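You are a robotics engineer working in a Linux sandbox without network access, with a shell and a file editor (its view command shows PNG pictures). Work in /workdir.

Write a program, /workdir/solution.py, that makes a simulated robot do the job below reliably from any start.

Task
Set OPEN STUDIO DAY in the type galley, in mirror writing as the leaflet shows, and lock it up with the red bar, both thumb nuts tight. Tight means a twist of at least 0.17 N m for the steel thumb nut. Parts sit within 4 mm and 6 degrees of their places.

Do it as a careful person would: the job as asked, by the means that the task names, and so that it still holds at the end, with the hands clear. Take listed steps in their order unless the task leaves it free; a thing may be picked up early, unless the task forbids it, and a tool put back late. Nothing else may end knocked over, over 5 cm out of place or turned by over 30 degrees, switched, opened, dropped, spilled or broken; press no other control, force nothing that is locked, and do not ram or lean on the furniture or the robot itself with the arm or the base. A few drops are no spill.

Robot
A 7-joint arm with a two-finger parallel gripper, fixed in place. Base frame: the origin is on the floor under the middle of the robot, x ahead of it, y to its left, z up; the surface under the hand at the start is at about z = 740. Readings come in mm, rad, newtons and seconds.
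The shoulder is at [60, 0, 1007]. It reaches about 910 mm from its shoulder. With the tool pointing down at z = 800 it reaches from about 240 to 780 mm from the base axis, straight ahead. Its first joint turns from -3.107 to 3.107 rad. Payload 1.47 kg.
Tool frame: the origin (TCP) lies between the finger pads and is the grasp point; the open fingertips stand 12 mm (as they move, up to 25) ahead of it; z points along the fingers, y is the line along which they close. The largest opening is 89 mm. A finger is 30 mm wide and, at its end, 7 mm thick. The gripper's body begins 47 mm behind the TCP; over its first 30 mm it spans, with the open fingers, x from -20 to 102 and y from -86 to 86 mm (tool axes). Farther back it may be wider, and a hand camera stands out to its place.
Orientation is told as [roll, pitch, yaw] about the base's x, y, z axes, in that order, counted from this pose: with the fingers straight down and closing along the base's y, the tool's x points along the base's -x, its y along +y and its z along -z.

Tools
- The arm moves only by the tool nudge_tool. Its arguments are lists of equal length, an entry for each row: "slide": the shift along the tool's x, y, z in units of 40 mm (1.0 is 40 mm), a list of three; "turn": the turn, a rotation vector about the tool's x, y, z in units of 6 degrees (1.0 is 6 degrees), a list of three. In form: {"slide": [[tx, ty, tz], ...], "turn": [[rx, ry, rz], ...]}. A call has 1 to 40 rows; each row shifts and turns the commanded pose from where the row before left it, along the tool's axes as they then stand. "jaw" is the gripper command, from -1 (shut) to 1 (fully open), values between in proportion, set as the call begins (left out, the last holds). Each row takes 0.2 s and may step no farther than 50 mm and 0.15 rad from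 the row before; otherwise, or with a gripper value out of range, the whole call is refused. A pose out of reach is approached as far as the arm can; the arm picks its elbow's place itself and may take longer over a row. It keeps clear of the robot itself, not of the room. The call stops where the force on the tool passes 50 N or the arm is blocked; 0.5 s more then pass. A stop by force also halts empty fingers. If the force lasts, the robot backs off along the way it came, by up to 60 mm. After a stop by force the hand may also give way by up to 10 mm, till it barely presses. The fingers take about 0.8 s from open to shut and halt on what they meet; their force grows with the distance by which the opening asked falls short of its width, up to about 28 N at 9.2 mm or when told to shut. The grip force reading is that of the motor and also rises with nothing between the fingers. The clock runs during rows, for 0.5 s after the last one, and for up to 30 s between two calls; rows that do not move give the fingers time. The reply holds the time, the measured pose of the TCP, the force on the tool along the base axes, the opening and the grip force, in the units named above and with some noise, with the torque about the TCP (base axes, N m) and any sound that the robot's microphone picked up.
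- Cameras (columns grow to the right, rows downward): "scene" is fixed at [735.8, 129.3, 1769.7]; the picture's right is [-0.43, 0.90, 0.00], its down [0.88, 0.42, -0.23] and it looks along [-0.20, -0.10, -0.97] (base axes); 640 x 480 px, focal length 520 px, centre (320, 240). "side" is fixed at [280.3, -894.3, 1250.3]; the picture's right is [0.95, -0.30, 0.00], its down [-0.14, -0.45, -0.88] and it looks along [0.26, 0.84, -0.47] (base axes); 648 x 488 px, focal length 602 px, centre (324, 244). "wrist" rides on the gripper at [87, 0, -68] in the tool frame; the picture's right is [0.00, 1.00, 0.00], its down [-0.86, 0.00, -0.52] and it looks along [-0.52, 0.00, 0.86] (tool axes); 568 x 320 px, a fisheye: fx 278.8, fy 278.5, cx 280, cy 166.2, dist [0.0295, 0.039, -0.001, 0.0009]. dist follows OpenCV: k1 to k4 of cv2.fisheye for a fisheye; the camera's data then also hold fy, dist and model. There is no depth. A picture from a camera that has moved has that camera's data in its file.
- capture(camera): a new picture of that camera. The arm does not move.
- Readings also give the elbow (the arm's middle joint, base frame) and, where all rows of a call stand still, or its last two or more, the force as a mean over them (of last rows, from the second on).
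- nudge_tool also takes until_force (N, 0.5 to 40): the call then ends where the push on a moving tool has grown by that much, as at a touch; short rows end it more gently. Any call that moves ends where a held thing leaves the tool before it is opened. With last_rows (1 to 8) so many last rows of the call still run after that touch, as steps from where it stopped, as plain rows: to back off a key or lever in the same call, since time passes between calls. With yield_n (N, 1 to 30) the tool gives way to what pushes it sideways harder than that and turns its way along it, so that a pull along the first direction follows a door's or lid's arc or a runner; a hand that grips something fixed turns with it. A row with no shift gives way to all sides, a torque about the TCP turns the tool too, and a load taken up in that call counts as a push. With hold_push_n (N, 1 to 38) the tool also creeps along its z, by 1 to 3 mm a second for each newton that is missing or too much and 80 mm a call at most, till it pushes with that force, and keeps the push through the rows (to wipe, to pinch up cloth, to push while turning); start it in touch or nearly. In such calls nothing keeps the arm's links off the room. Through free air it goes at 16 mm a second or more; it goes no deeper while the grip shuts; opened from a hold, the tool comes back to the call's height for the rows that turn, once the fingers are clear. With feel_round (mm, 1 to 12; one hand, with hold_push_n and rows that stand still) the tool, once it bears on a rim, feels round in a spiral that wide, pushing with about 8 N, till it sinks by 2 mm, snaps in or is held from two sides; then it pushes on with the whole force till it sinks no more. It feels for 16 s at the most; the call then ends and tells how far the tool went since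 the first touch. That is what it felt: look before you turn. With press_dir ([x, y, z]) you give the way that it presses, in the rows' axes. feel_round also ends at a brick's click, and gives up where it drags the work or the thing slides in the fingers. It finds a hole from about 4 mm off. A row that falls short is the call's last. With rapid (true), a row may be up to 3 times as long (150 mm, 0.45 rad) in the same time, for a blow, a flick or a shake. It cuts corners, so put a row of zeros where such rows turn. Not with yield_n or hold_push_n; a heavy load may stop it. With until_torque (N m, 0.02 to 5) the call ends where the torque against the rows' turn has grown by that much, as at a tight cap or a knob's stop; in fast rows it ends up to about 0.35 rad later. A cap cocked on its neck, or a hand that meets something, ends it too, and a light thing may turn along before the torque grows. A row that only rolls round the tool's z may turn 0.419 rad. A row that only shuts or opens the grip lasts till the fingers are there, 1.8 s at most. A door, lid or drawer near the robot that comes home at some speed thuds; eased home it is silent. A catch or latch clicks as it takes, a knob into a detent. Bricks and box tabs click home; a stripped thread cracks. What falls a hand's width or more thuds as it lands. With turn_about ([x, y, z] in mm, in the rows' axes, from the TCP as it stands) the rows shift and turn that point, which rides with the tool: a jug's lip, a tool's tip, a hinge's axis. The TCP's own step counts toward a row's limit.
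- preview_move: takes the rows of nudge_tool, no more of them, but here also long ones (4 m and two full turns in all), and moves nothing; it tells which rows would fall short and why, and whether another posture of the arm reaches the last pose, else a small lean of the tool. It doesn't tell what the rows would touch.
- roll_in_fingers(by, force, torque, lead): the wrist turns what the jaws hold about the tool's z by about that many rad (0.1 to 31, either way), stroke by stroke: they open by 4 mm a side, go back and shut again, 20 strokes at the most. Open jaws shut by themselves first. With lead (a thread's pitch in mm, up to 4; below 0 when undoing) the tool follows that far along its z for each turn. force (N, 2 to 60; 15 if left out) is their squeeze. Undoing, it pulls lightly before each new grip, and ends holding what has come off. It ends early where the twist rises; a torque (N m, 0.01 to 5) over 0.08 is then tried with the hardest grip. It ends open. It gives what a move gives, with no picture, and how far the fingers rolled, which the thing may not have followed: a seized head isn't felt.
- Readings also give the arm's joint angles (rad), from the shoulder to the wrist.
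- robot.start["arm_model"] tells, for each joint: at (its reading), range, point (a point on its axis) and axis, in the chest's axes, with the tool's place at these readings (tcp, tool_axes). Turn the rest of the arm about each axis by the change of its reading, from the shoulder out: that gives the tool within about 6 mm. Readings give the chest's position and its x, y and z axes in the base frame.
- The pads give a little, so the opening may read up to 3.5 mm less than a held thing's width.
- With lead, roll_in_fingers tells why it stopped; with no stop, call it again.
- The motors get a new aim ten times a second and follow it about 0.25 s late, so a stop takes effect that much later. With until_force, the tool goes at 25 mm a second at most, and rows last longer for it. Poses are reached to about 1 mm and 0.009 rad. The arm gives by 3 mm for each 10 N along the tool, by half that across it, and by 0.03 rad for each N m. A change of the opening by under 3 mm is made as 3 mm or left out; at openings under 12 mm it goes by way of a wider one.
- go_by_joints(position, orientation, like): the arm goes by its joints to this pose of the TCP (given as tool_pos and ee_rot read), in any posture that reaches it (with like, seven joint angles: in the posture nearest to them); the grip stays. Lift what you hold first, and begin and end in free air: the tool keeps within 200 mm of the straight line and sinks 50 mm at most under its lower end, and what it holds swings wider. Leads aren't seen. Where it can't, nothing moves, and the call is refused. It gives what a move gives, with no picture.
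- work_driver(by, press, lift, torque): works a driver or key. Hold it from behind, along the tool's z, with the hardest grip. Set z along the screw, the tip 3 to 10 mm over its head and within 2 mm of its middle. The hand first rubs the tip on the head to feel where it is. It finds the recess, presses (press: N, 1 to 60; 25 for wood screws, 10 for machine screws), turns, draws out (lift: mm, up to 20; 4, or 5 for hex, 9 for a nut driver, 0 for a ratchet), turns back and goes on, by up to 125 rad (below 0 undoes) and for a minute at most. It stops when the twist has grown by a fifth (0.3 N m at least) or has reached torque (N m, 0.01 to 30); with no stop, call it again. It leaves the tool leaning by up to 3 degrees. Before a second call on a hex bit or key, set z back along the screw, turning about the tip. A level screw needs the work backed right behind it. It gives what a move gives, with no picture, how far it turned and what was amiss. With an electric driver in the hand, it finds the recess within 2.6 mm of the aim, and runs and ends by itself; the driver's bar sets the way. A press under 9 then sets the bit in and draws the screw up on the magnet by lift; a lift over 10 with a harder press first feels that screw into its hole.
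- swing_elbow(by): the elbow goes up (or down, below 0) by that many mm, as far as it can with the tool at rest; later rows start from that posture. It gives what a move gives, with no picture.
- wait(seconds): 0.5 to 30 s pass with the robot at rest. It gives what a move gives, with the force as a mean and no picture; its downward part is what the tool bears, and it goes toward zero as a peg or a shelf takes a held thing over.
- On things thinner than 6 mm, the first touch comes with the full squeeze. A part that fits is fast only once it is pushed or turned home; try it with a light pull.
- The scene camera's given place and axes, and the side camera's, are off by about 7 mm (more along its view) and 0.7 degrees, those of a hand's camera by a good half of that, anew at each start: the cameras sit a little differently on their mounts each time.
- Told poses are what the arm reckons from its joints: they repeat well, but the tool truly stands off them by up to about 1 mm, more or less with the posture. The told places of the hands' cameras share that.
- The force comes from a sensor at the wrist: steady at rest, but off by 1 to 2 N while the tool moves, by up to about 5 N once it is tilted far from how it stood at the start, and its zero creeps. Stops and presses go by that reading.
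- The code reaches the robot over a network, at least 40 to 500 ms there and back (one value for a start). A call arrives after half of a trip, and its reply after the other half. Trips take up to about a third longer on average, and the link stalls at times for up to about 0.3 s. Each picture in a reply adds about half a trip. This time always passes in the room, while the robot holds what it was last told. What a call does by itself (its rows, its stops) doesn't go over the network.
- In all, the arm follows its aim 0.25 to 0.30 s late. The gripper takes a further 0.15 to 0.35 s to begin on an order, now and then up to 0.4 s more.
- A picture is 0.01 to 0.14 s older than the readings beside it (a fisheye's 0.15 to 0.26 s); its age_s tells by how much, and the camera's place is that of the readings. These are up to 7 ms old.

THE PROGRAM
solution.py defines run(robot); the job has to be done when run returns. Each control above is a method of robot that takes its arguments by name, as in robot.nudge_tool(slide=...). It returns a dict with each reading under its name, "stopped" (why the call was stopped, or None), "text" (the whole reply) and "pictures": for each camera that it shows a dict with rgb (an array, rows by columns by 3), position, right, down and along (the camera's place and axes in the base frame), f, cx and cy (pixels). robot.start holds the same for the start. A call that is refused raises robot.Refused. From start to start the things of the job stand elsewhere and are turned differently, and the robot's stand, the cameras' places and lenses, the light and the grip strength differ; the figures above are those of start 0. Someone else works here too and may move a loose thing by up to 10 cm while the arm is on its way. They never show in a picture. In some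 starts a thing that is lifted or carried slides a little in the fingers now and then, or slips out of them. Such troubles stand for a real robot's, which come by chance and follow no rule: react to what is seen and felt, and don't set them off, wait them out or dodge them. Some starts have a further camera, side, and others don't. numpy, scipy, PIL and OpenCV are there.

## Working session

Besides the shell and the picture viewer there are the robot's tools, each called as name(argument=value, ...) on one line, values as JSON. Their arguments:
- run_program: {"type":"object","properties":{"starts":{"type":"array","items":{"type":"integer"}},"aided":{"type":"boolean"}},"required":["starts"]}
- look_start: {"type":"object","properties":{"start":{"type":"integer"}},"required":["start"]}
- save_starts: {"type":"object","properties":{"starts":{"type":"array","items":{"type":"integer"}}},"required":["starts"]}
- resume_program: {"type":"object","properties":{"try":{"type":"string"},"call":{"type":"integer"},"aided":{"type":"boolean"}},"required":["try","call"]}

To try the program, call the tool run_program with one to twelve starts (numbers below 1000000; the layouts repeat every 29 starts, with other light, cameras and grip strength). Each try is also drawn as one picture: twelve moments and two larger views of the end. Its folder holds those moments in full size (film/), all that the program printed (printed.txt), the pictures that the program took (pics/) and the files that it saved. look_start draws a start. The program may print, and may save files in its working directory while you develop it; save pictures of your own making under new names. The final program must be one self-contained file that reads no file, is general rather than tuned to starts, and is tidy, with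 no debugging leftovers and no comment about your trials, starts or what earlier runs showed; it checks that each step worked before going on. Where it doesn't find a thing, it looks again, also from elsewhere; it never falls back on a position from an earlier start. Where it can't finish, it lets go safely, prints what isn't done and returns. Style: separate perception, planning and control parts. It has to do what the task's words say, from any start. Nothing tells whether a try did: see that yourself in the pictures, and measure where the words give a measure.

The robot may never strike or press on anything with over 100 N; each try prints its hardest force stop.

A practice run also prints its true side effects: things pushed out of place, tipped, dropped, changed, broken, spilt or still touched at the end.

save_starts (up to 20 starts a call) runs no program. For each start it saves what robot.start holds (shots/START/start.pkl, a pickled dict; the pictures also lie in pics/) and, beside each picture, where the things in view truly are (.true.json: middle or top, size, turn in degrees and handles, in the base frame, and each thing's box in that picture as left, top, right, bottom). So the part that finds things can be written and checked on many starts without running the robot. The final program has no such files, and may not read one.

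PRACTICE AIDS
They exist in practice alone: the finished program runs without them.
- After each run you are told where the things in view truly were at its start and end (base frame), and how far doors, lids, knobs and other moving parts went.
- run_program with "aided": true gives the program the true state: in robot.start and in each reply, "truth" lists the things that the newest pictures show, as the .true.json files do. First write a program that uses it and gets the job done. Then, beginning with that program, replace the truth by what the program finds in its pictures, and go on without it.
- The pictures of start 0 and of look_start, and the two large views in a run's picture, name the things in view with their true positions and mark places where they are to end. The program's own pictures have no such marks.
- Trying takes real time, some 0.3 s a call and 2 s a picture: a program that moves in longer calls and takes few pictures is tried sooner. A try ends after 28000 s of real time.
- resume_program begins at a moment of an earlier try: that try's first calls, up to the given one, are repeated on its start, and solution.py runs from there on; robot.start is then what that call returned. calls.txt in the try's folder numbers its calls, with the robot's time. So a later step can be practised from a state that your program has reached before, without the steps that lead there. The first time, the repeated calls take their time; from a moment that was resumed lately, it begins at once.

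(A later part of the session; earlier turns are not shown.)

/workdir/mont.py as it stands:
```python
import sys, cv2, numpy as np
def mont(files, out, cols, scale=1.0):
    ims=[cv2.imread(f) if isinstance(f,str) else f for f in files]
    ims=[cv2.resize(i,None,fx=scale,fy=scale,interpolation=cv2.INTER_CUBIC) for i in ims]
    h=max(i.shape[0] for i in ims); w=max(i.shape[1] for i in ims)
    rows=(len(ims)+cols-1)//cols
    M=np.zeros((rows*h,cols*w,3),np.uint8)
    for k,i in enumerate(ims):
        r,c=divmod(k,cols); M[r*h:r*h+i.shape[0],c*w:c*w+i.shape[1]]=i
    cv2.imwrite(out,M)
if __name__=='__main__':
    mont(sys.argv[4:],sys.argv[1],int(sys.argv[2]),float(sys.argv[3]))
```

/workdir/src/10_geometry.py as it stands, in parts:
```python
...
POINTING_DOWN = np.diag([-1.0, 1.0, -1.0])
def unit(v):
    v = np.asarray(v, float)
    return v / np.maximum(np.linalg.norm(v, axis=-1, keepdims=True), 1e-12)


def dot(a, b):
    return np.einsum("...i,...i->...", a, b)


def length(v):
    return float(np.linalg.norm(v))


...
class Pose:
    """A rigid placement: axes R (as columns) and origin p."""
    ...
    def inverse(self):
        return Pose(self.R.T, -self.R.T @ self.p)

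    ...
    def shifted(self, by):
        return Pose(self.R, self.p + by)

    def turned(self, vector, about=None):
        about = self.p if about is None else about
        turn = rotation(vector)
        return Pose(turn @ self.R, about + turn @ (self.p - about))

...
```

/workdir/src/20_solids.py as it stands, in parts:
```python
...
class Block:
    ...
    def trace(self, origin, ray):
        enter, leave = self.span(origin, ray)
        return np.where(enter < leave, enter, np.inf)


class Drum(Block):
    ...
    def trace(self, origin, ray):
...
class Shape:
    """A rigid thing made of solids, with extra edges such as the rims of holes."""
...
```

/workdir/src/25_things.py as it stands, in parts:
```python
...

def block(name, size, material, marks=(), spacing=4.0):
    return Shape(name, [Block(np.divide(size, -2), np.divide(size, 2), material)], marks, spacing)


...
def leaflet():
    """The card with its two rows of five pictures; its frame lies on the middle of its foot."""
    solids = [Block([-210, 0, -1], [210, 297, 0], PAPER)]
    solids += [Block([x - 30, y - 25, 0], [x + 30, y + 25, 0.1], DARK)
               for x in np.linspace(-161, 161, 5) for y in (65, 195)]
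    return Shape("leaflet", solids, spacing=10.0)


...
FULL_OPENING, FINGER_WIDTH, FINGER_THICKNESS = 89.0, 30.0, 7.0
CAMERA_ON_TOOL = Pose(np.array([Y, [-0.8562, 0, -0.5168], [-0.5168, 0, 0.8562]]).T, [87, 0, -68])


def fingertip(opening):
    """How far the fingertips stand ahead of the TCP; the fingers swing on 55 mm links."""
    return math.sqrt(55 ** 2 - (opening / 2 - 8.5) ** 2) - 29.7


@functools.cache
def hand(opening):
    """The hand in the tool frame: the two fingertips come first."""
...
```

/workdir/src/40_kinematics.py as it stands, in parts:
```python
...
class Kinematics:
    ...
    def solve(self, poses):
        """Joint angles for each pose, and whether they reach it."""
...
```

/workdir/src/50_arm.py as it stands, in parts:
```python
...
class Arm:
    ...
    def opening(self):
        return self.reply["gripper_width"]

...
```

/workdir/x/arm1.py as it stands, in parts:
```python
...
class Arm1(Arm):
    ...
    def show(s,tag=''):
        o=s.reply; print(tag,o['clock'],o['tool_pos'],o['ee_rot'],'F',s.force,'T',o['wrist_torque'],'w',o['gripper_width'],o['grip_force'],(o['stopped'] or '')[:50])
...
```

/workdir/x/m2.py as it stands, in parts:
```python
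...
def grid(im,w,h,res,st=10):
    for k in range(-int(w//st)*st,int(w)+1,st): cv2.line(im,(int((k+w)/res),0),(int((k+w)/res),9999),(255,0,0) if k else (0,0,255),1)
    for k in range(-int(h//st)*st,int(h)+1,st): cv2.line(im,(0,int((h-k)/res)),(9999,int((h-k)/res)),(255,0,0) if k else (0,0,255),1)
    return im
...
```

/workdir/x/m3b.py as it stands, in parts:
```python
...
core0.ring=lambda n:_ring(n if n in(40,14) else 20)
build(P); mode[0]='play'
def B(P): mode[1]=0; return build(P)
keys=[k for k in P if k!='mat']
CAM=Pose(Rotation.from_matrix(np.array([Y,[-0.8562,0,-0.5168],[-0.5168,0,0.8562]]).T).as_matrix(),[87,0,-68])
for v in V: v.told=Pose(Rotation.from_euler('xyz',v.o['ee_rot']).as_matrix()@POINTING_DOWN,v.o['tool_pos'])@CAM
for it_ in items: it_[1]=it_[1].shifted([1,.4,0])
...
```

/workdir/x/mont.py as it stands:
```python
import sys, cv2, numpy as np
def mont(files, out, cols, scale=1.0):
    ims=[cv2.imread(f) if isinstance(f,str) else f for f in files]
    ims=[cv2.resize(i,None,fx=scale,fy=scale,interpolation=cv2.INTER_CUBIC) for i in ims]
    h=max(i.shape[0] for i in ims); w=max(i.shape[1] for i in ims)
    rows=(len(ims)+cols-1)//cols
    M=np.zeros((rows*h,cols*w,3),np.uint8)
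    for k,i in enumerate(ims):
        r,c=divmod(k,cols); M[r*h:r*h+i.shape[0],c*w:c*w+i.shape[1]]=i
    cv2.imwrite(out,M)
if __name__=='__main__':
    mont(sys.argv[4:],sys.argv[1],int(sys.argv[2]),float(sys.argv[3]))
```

View /workdir/v/a.png

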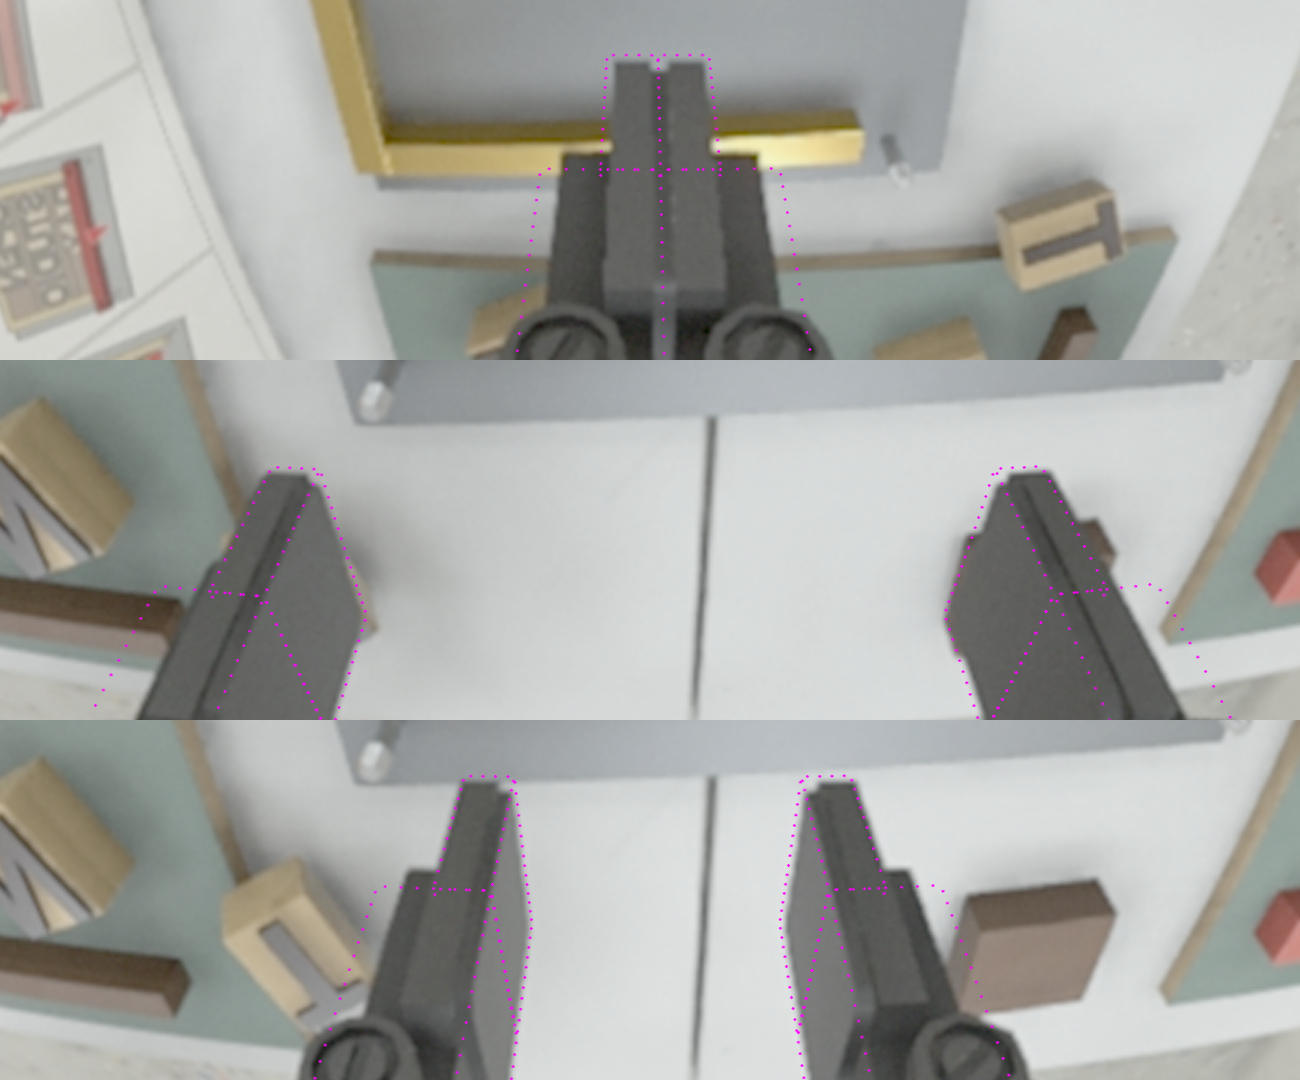

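```bash
cd /workdir/x; sed -i -e "s/^build(P); mode/[s.edges for s in build(P).values()]; mode/" -e "s/^def B(P): mode\[1\]=0; return build(P)/def B(P):\n    mode[1]=0; o=build(P); [s.edges for s in o.values()]; return o/" m3.py m3b.py; python m3b.py | tail -24 | cut -c1-1200 | sed -n '1,6p;22,24p'
```

```text
9 [-1.89  0.75  2.79] [-0.06 -0.21  0.02] 0.15841262787579113 21167
10 [-1.9   0.74  2.8 ] [-0.06 -0.2   0.02] 0.1560809463262781 21176
11 [-1.9   0.74  2.8 ] [-0.07 -0.2   0.02] 0.1549259796738393 21181
{'px': ((109.87), (0.05)), 'py0': ((-94.78), (1.19)), 'py1': ((93.44), (1.19)), 'pz': ((4.09), (0.12)), 'wi': ((80.6), (0.04)), 'wo': ((92.1), (0.04)), 'wz': ((16.62), (0.12)), 'hy': ((82.45), (1.19)), 'hy1': ((93.77), (1.19)), 'ey': ((-62.58), (1.19)), 'sx': ((94.94), (0.05)), 'sy': ((-74.74), (1.19)), 'sr': ((2.16), (0.03)), 'sz': ((24.88), (0.13)), 'cut': ((2.92), (0.05)), 'bl': ((106.87), (0.08)), 'bw': ((9.97), (0.02)), 'bh': ((13.37), (0.07)), 'bx': ((95.02), (0.06)), 'by': ((-0.01), (0.05)), 'br': ((3.42), (0.03)), 'wide': ((63.01), (0.08)), 'yw': ((30.51), (0.1)), 'nr': ((12.37), (0.03)), 'nh': ((10.94), (0.13)), 'nb': ((1.31), (0.34)), 'nz': ((19.3), (0.22)), 'nhole': ((2.96), (0.02)), 'qh': ((14.89), (0.04)), 'rw': ((12.31), (0.04)), 'rl': ((157.78), (0.1)), 'qw': ((41.88), (0.08)), 'l': ((39.71), (0.03)), 'wO': ((31.8), (0.06)), 'wP': ((26.44), (0.1)), 'wE': ((23.93), (0.09)), 'wN': ((33.0), (3.0)), 'wS': ((27.85), (0.07)), 'wU': ((28.88), (0.07)), 'wD': ((29.92), (0.07)), 'wI': ((14.07), (0.07)), 'wA': ((33.77), (0.06))}
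galley [623.82 -93.01 741.04] -87.18
O [532.1  167.58 749.08] -151.96
nut [613.55 282.87 749.05] 2.92
bar [ 469.92 -359.79  748.89] -89.97
[0.14 0.15 0.17] [0.02 0.02 0.02]
```

```bash
cd /workdir
cat > src/30_views.py <<'E'
# =============================================================================
# Perception: pictures
# =============================================================================

LUMA = np.float32([0.3, 0.55, 0.15])
HUES = {WOOD: (24, 15, 0.3), BROWN: (62, 15, 0.2), RED: (88, 14, 0.6), BRASS: (8, 9, 0.5), MAT: (-80, 30, 0.15)}
STANDS_OUT = np.zeros((len(MATERIALS), 3), np.float32)
STANDS_OUT[[WOOD, INK, BROWN, RED, BRASS, MAT, DARK]] = [
    [1, 0, -1], [-1, 0, 1], [1, -1, 0], [1, -1, 0], [0.5, 0.5, -1], [-1, 0.5, -0.5], -LUMA]
EDGE_BINS = 8


def ramp(value, low, high):
    return np.clip((value - low) / (high - low), 0, 1)


def blur(image, sigma):
    return cv2.GaussianBlur(image, (0, 0), sigma)


def sample(image, uv):
    uv = uv.astype(np.float32)
    return cv2.remap(image, uv[..., 0], uv[..., 1], cv2.INTER_LINEAR, borderMode=cv2.BORDER_REPLICATE)


def likeness(colour, material):
    """From 0 to 1: how well each pixel's hue and saturation suit a coloured material."""
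    logs = np.log(colour + 6)
    red, yellow = logs[..., 0] - logs[..., 1], logs[..., 1] - logs[..., 2]
    hue, spread, saturation = HUES[material]
    miss = (np.degrees(np.arctan2(red, yellow)) - hue) / spread
    return np.exp(-0.25 * miss ** 4) * ramp(np.hypot(red, yellow), saturation / 2, saturation)


class Camera:
    """A lens, its white balance, and its place on whatever carries it."""

    def __init__(self, picture, carrier):
        self.focal = np.array([picture["f"], picture.get("fy", picture["f"])])
        self.centre = np.array([picture["cx"], picture["cy"]])
        self.distortion = picture.get("dist")
        self.size = np.array(picture["rgb"].shape[1::-1])
        axes = Rotation.from_matrix(np.array([picture[key] for key in ("right", "down", "along")]).T)
        self.mount = carrier.inverse() @ Pose(axes.as_matrix(), picture["position"])
        pixels = picture["rgb"].reshape(-1, 3).astype(np.float32) + 1
        pixels = pixels[pixels.max(1) < 250]
        pale = pixels[pixels.min(1) >= np.percentile(pixels.min(1), 75)]
        self.balance = np.median(pale[:, 1:2] / pale, 0)

    def _spread(self, angle):
        """Distance from the picture's centre, in focal lengths, of a ray at this angle."""
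        if self.distortion is None:
            return np.tan(np.minimum(angle, 1.5))
        return angle * np.polyval([*self.distortion[::-1], 1], angle * angle)

    def project(self, points):
        off_axis = np.hypot(points[..., 0], points[..., 1]) + 1e-9
        spread = self._spread(np.arctan2(off_axis, points[..., 2]))
        return points[..., :2] * (spread / off_axis)[..., None] * self.focal + self.centre

    @functools.cached_property
    def rays(self):
        plane = (np.stack(np.meshgrid(*map(np.arange, self.size)), -1) - self.centre) / self.focal
        angles = np.linspace(0, 1.4, 500)
        angle = np.interp(np.linalg.norm(plane, axis=-1), self._spread(angles), angles)
        return np.dstack([unit(plane) * np.sin(angle)[..., None], np.cos(angle)])


@dataclass(eq=False)
class Body:
    shape: Shape
    pose: Pose

    @property
    def name(self):
        return self.shape.name

    @property
    def corners(self):
        return self.pose(self.shape.corners)


class View:
    """One picture, with the pose of the tool and the opening of the hand when it was taken."""

    def __init__(self, camera, picture, tool=None, opening=None):
        self.camera, self.tool, self.opening = camera, tool or Pose(), opening
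        self.colour = picture["rgb"].astype(np.float32) * camera.balance
        self._evidence = {}

    @property
    def pose(self):
        return self.tool @ self.camera.mount

    def project(self, points):
        return self.camera.project(self.pose.local(points))

    def render(self, body, margin=0):
        """The window of the picture round a body, with the body's depth and material there."""
        shares = np.array(list(itertools.product(np.linspace(0, 1, 5), repeat=3)))
        uv = self.project(body.pose(body.shape.low + body.shape.size * shares))
        low = np.clip(uv.min(0) - 2 - margin, 0, self.camera.size).astype(int)
        high = np.clip(uv.max(0) + 3 + margin, 0, self.camera.size).astype(int)
        window = np.s_[low[1]:high[1], low[0]:high[0]]
        eye, rays = body.pose.inverse() @ self.pose, self.camera.rays[window]
        depth, material = body.shape.trace(eye.p, rays.reshape(-1, 3) @ eye.R.T)
        return window, depth.reshape(rays.shape[:2]), material.reshape(rays.shape[:2])

    def depths(self, bodies, margin):
        """Distance to the nearest of the bodies at each pixel, their outlines grown by a margin."""
        nearest = np.full(self.colour.shape[:2], 1e6, np.float32)
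        for body in bodies:
            window, depth, _ = self.render(body)
            nearest[window] = np.minimum(nearest[window], depth)
        return cv2.erode(nearest, np.ones((2 * margin + 1,) * 2, np.uint8))

    @functools.cached_property
    def hand_depth(self):
        return self.depths([] if self.opening is None else [Body(fingers(self.opening), self.tool)], 2)

    def shows(self, points, depth=None):
        """Which points lie within the picture and are not behind the hand."""
        uv, depth = self.project(points), self.hand_depth if depth is None else depth
        pixel = np.clip(np.rint(uv), 0, self.camera.size - 1).astype(int)
        inside = np.all((uv > 2) & (uv < self.camera.size - 3), -1)
        return inside & (depth[pixel[..., 1], pixel[..., 0]] > np.linalg.norm(points - self.pose.p, axis=-1))

    def evidence(self, material):
        """From -1 to 1: how much each pixel speaks for a material."""
        if material not in self._evidence:
            self._evidence[material] = self._weigh(material).astype(np.float32)
        return self._evidence[material]

    def _weigh(self, material):
        if material in HUES:
            return 2 * likeness(blur(self.colour, 0.6), material) - 1
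        if material == INK:
            return -0.3 - 0.7 * self.evidence(WOOD) - 0.25 * (self.evidence(MAT) + 1)
        if material == STEEL:
            return 0.3 - 0.65 * (np.max([self.evidence(coloured) for coloured in HUES], 0) + 1)
        if material == PAPER:
            return -self.evidence(DARK)
        luma = blur(self.colour @ LUMA, 0.6)
        surroundings = cv2.morphologyEx(luma, cv2.MORPH_CLOSE, np.ones((61, 61), np.uint8))
        return 1 - 2 * ramp(luma / (surroundings + 1), 0.6, 0.9)


E
cat > src/32_fitting.py <<'E'
# =============================================================================
# Perception: fitting a model's edges to pictures
# =============================================================================

FREE = np.eye(6)
SLIDING = FREE[:, [0, 1, 5]]


def visible_edges(view, body, others=()):
    """The body's edge samples that the view should show."""
    edges, eye = body.shape.edges, body.pose.local(view.pose.p)
    back = unit(eye - edges["point"])
    edges = edges[np.minimum(dot(back, edges["face"]), dot(back, edges["other"])) > edges["margin"]]
    if body.shape is not FINGERTIPS.get(view.opening):
        edges = edges[view.shows(body.pose(edges["point"]))]
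    ray = body.pose(edges["point"]) - view.pose.p
    distance, ray = np.linalg.norm(ray, axis=1), unit(ray)
    clear = body.shape.trace(eye, ray @ body.pose.R)[0] > distance - 2.0
    towards = unit(body.pose.p - view.pose.p)
    for other in others:
        aside = length(np.cross(other.pose.p - view.pose.p, towards))
        if other is not body and aside < other.shape.radius + body.shape.radius:
            clear &= other.shape.trace(other.pose.local(view.pose.p), ray @ other.pose.R)[0] > distance - 1.0
    return edges[clear]


class EdgeMatch:
    """Where a view shows a body's edges, looking `reach` pixels to either side of each."""

    def __init__(self, view, body, reach, others=()):
        self.view, self.body, self.reach = view, body, reach
        self.edges = edges = visible_edges(view, body, others)
        if len(edges) == 0:
            return
        uv = view.project(body.pose(edges["point"]))
        along = unit(view.project(body.pose(edges["point"] + 0.1 * edges["along"])) - uv)
        self.outward = along[:, ::-1] * [1, -1]
        offsets = np.arange(-reach - 1.5, reach + 1.6, 0.5)
        line = uv[:, None] + offsets[:, None] * self.outward[:, None]
        profile = (sample(view.colour, line + 0.7 * along[:, None])
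                   + sample(view.colour, line - 0.7 * along[:, None])) / 2
        step, offsets = profile[:, :-4] - profile[:, 4:], offsets[2:-2]
        size = np.linalg.norm(step, axis=2)
        expected = ramp(dot(step, STANDS_OUT[edges["material"]][:, None]) / (size + 1), 0.0, 0.15)
        size *= np.where(STANDS_OUT[edges["material"]].any(1)[:, None], expected, 1)
        contrast = size / (30 + profile.mean((1, 2)))[:, None]
        before, here, after = contrast[:, :-2], contrast[:, 1:-1], contrast[:, 2:]
        merit = np.sqrt(here) * ((here >= before) & (here > after)) / (1 + (offsets[1:-1] / reach) ** 2)
        best = np.arange(len(edges)), merit.argmax(1)
        vertex = (before - after)[best] / np.minimum((before - 2 * here + after)[best], -1e-6)
        self.found = uv + self.outward * (offsets[1:-1][best[1]] + 0.25 * np.clip(vertex, -1, 1))[:, None]
        self.strength = ramp(here[best], 0.04, 0.2) * (merit[best] > 0)

    def misses(self):
        return dot(self.view.project(self.body.pose(self.edges["point"])) - self.found, self.outward)

    def equations(self):
        """Weighted misses, and their slopes for a twist of the body and for one of the camera."""
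        camera, points = self.view.pose, self.body.pose(self.edges["point"])
        local = camera.local(points)
        uv = self.view.camera.project(local + 0.01 * np.eye(4)[:, None, 1:])
        miss = dot(uv[0] - self.found, self.outward)
        slope = dot(uv[1:] - uv[0], self.outward).T / 0.01
        weight = np.sqrt(self.strength * self.edges["weight"] / (1 + (miss / (0.3 * self.reach)) ** 2))
        slope *= weight[:, None]
        in_base = slope @ camera.R.T
        return (miss * weight, np.c_[in_base, np.cross(points - self.body.pose.p, in_base)],
                -np.c_[slope, np.cross(local, slope)])


def match_edges(views, body, reach, others=()):
    matches = [EdgeMatch(view, body, reach, others) for view in views]
    return [match for match in matches if len(match.edges)]


def twisted(pose, twist):
    return pose.turned(twist[3:]).shifted(twist[:3])


def stiffness(radius):
    """A weak pull toward the present pose, so that what the pictures leave open stays put."""
    return np.diag([0.3] * 3 + [0.1 * radius ** 2] * 3)


def fit(body, views, freedom=FREE, reaches=(6, 4, 2.5, 2), others=()):
    """Moves the body, within its freedom, until its edges lie on those in the pictures."""
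    for reach in reaches:
        matches = match_edges(views, body, reach, others)
        for _ in range(2 if matches else 0):
            miss, slope, _ = map(np.concatenate, zip(*(match.equations() for match in matches)))
            normal = freedom.T @ (slope.T @ slope + stiffness(body.shape.radius)) @ freedom
            body.pose = twisted(body.pose, -freedom @ np.linalg.solve(normal, freedom.T @ slope.T @ miss))
    return body


def edge_support(body, views, others=()):
    """The share of the body's edges that the pictures bear out, and how many were in sight."""
    matches = match_edges(views, body, 2, others)
    count = sum(match.edges["weight"].sum() for match in matches)
    support = sum(np.sum(match.edges["weight"] * match.strength * np.exp(-(match.misses() / 0.9) ** 2))
                  for match in matches)
    return support / max(count, 1), count


def calibrate(camera, bodies, views, reaches):
    """Adjusts the camera's mount together with the bodies; the fingertips tie it to the tool."""
    for reach in reaches:
        groups = [match_edges(views, body, reach, bodies) for body in bodies]
        tips = [match for view in views
                for match in match_edges([view], Body(fingertips(view.opening), view.tool), 2 * reach)]
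        for _ in range(2):
            normal, pull, steps = stiffness(150), np.zeros(6), []
            for match in tips:
                miss, _, slope = match.equations()
                normal, pull = normal + slope.T @ slope, pull + slope.T @ miss
            for body, matches in zip(bodies, groups):
                if matches:
                    miss, own, slope = map(np.concatenate, zip(*(match.equations() for match in matches)))
                    step = np.linalg.solve(own.T @ own + stiffness(body.shape.radius), own.T @ np.c_[miss, slope])
                    normal, pull = normal + slope.T @ (slope - own @ step[:, 1:]), pull + slope.T @ (miss - own @ step[:, 0])
                    steps.append((body, step))
            twist = -np.linalg.solve(normal, pull)
            camera.mount = camera.mount @ twisted(Pose(), twist)
            for body, step in steps:
                body.pose = twisted(body.pose, -step @ np.r_[1, twist])


E
cat > src/34_search.py <<'E'
# =============================================================================
# Perception: searching pictures for a shape
# =============================================================================


class Patch:
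    """Views laid onto a level square round a place, so that many poses can be tried at once."""

    def __init__(self, views, taken, centre, half, cell):
        self.views, self.centre, self.cell = views, np.array(centre, float), cell
        self.middle = math.ceil(half / cell)
        steps = np.arange(-self.middle, self.middle + 1) * cell
        self.points = self.centre + np.dstack([*np.meshgrid(steps, steps), np.zeros((len(steps),) * 2)])
        self.pixels = [view.project(self.points) for view in views]
        self.open = [view.shows(self.points - 40 * Z, np.full_like(view.hand_depth, 1e6)) * 0 + np.float32(
            np.all((uv > 2) & (uv < view.camera.size - 3), -1)) * (sample(taken[view], uv) > 9e5)
            for view, uv in zip(views, self.pixels)]
        self._layers = {}

    def layer(self, index, channel):
        """A view's evidence for a material, or for edges of one direction in the channels after those."""
        if (index, channel) not in self._layers:
            view, uv = self.views[index], self.pixels[index]
            if channel in MATERIALS:
                layer = blur(sample(view.evidence(channel), uv), 0.6)
            else:
                layer = self._edge_layer(sample(view.colour, uv), (channel - len(MATERIALS)) * math.pi / EDGE_BINS)
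            self._layers[index, channel] = layer * self.open[index]
        return self._layers[index, channel]

    @staticmethod
    def _edge_layer(colour, direction):
        logs = blur(np.log(colour + 25), 0.7)
        dx, dy = cv2.Sobel(logs, -1, 1, 0) / 8, cv2.Sobel(logs, -1, 0, 1) / 8
        size = np.sqrt(dot(dx, dx) + dot(dy, dy))
        across = np.linalg.norm(dy * math.cos(direction) - dx * math.sin(direction), axis=2)
        edge = blur(ramp(size, 0.015, 0.08) * (across / (size + 1e-6)) ** 8, 0.7)
        return edge - blur(edge, 5)

    def _cells(self, points, eye):
        """Where the eye sees points on the square, in cells from its middle."""
        scale = (eye[2] - self.centre[2]) / (eye[2] - points[..., 2:])
        return ((points - eye) * scale + eye - self.centre)[..., :2] / self.cell

    def _marks(self, shape, R, p, eye, count):
        """For each pose, the cells, channels and weights of the marks that the eye should see."""
        back = unit(np.einsum("oji,oj->oi", R, eye - p))
        points, normals, channels = shape.probes
        weights = np.maximum(back @ normals.T, 0) * (1.2 * shape.spacing) ** 2
        channels = np.tile(channels, (len(R), 1))
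        if shape.material == STEEL:
            edges = shape.edges
            seen = np.minimum(back @ edges["face"].T, back @ edges["other"].T) > edges["margin"]
            ends = [self._cells((edges["point"] + step) @ R.transpose(0, 2, 1) + p[:, None], eye)
                    for step in (0, edges["along"])]
            way = ends[1] - ends[0]
            bins = np.rint(np.arctan2(way[..., 1], way[..., 0]) / math.pi * EDGE_BINS).astype(int) % EDGE_BINS
            clear = [shape.trace(edges["point"] + 60 * b, np.tile(-b, (len(edges), 1)))[0] > 58 for b in back]
            points, channels = np.vstack([points, edges["point"]]), np.hstack([channels, len(MATERIALS) + bins])
            weights = np.hstack([0.3 * weights, 12.0 * seen * clear * edges["weight"]])
        chosen = np.argsort(-weights, 1)[:, :count or int((weights > 0).sum(1).max())]
        cells = self._cells(points[chosen] @ R.transpose(0, 2, 1) + p[:, None], eye)
        return cells, np.take_along_axis(channels, chosen, 1), np.take_along_axis(weights, chosen, 1)

    def search(self, shape, R, p, reach, stride):
        """Shifts each pose (R, p) over a level grid. Gives each one's best score and place."""
        side, steps = 2 * self.middle + 1, np.arange(-(reach // (stride * self.cell)), reach / (stride * self.cell) + 0.01)
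        shifts = np.array(list(itertools.product(steps, repeat=2)), int) * stride
        scores = np.zeros((len(R), len(shifts)), np.float32)
        for index, view in enumerate(self.views):
            cells, channels, weights = self._marks(shape, R, p, view.pose.p, None)
            used, channels = np.unique(channels, return_inverse=True)
            layers = np.stack([self.layer(index, channel) for channel in used]).ravel()
            limit = self.middle - np.abs(shifts).max()
            cells = np.clip(np.rint(cells), -limit, limit).astype(np.int32) + self.middle
            first = np.int32((channels.reshape(weights.shape) * side + cells[..., 1]) * side + cells[..., 0])
            for pose in range(0, len(R), batch := max(1, 500000 // (len(shifts) * first.shape[1]))):
                values = layers.take(first[pose:pose + batch, None] + np.int32(shifts @ [1, side])[:, None])
                scores[pose:pose + batch] += (values @ np.float32(weights[pose:pose + batch, :, None]))[..., 0]
        return scores.max(1), p + np.c_[shifts * self.cell, np.zeros(len(shifts))][scores.argmax(1)]


E
python - <<'E'
s=open('/workdir/src/25_things.py').read()
i=s.index('@functools.cache\ndef hand')
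s=s[:i]+'''def finger_blocks(opening, profile):
    """Mirrored blocks from rows of half width, reach outward, and front and back behind the tip."""
    tip, inner = fingertip(opening), opening / 2
    return [Block([-across, side * inner, tip - back], [across, side * (inner + out), tip - front], DARK)
            for across, out, front, back in profile for side in (1, -1)]


FINGERTIPS = {}


def fingertips(opening):
    if opening not in FINGERTIPS:
        FINGERTIPS[opening] = Shape("fingertips", fingers(opening).solids[:4], spacing=2.0)
        e = FINGERTIPS[opening].edges
        FINGERTIPS[opening].edges = e[(e["margin"] == 0) & (e["point"][:, 2] > fingertip(opening) - 30) & (e["point"][:, 0] > 10)
                                      & (np.abs(e["point"][:, 1]) > 1.5)]
    return FINGERTIPS[opening]


def fingers(opening):
    """The fingers as the hand's camera sees them."""
    return Shape("fingers", finger_blocks(opening, [(14.5, 6.4, 0, 38), (11, 12.5, 15, 50), (19, 16, 42, 100), (19, 32, 54, 100)]))


'''
s=s.replace('''CAMERA_ON_TOOL = Pose(np.array([Y, [-0.8562, 0, -0.5168], [-0.5168, 0, 0.8562]]).T, [87, 0, -68])\n''','')
open('/workdir/src/25_things.py','w').write(s)
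E
cat > x/dev.py <<'E'
import sys,pickle,time,glob,os
for f in sorted(glob.glob('/workdir/src/*.py')): exec(compile(open(f).read(),f,'exec'))
from mont import mont
np.set_printoptions(precision=2,suppress=True,linewidth=200)
def toolpose(o): return Pose(Rotation.from_euler('xyz',o['ee_rot']).as_matrix()@POINTING_DOWN,o['tool_pos'])
def load(k):
    S=pickle.load(open(f'/workdir/data/d{k}.pkl','rb')); st=pickle.load(open(f'/workdir/shots/{k}/start.pkl','rb'))
    cam=Camera(st['pictures']['wrist'],toolpose(st)); V=[]
    for s in S:
        if s['cam']=='wrist': v=View(cam,s['pic'],toolpose(s['o']),s['o']['gripper_width']); v.tag=s['tag']; v.truth=s['truth']; V.append(v)
    return cam,V,st
def bgr(v,g=0.7): return (255*(np.clip(v.colour[:,:,::-1],0,255)/255.)**g).astype('uint8')
def draw(v,bodies,z=2,g=0.7,box=None,label=False,others=()):
    im=cv2.resize(bgr(v,g),None,fx=z,fy=z,interpolation=cv2.INTER_CUBIC)
    for b in bodies:
        for u in v.project(b.pose(visible_edges(v,b,others)['point'])): cv2.circle(im,tuple(np.int32((u+.5)*z*8-4)),5,(255,0,255),-1,cv2.LINE_AA,3)
        if label: cv2.putText(im,b.name[:2],tuple(np.int32(np.clip(v.project(b.pose.p+20*Z)*z,-99,9999))),0,0.5,(0,255,255),1)
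    if box is not None:
        u=np.int32(v.project(np.array(box[0],float))*z); h=int(box[1]*z)
        im=cv2.getRectSubPix(im,(2*h,2*h),(float(u[0]),float(u[1])))
    return im
E
cd x; cat > q.py <<'E'
from dev import *
ims=[]
for k,i in ((0,5),(21,5),(26,9),(24,3),(2,8)):
    cam,V,st=load(k); v=V[i]; print(cam.balance)
    e=lambda m:((v.evidence(m)+1)*127).astype('uint8')
    ims+=[bgr(v),np.dstack([e(MAT),e(WOOD),e(BROWN)]),np.dstack([e(DARK),e(BRASS),e(RED)])]
mont(ims,'../v/a.png',3,1)
E
python q.py
```

```text
[1.03 1.   1.01]
[0.94 1.   1.03]
[1.06 1.   1.01]
[0.98 1.   1.02]
[0.98 1.   1.03]
```

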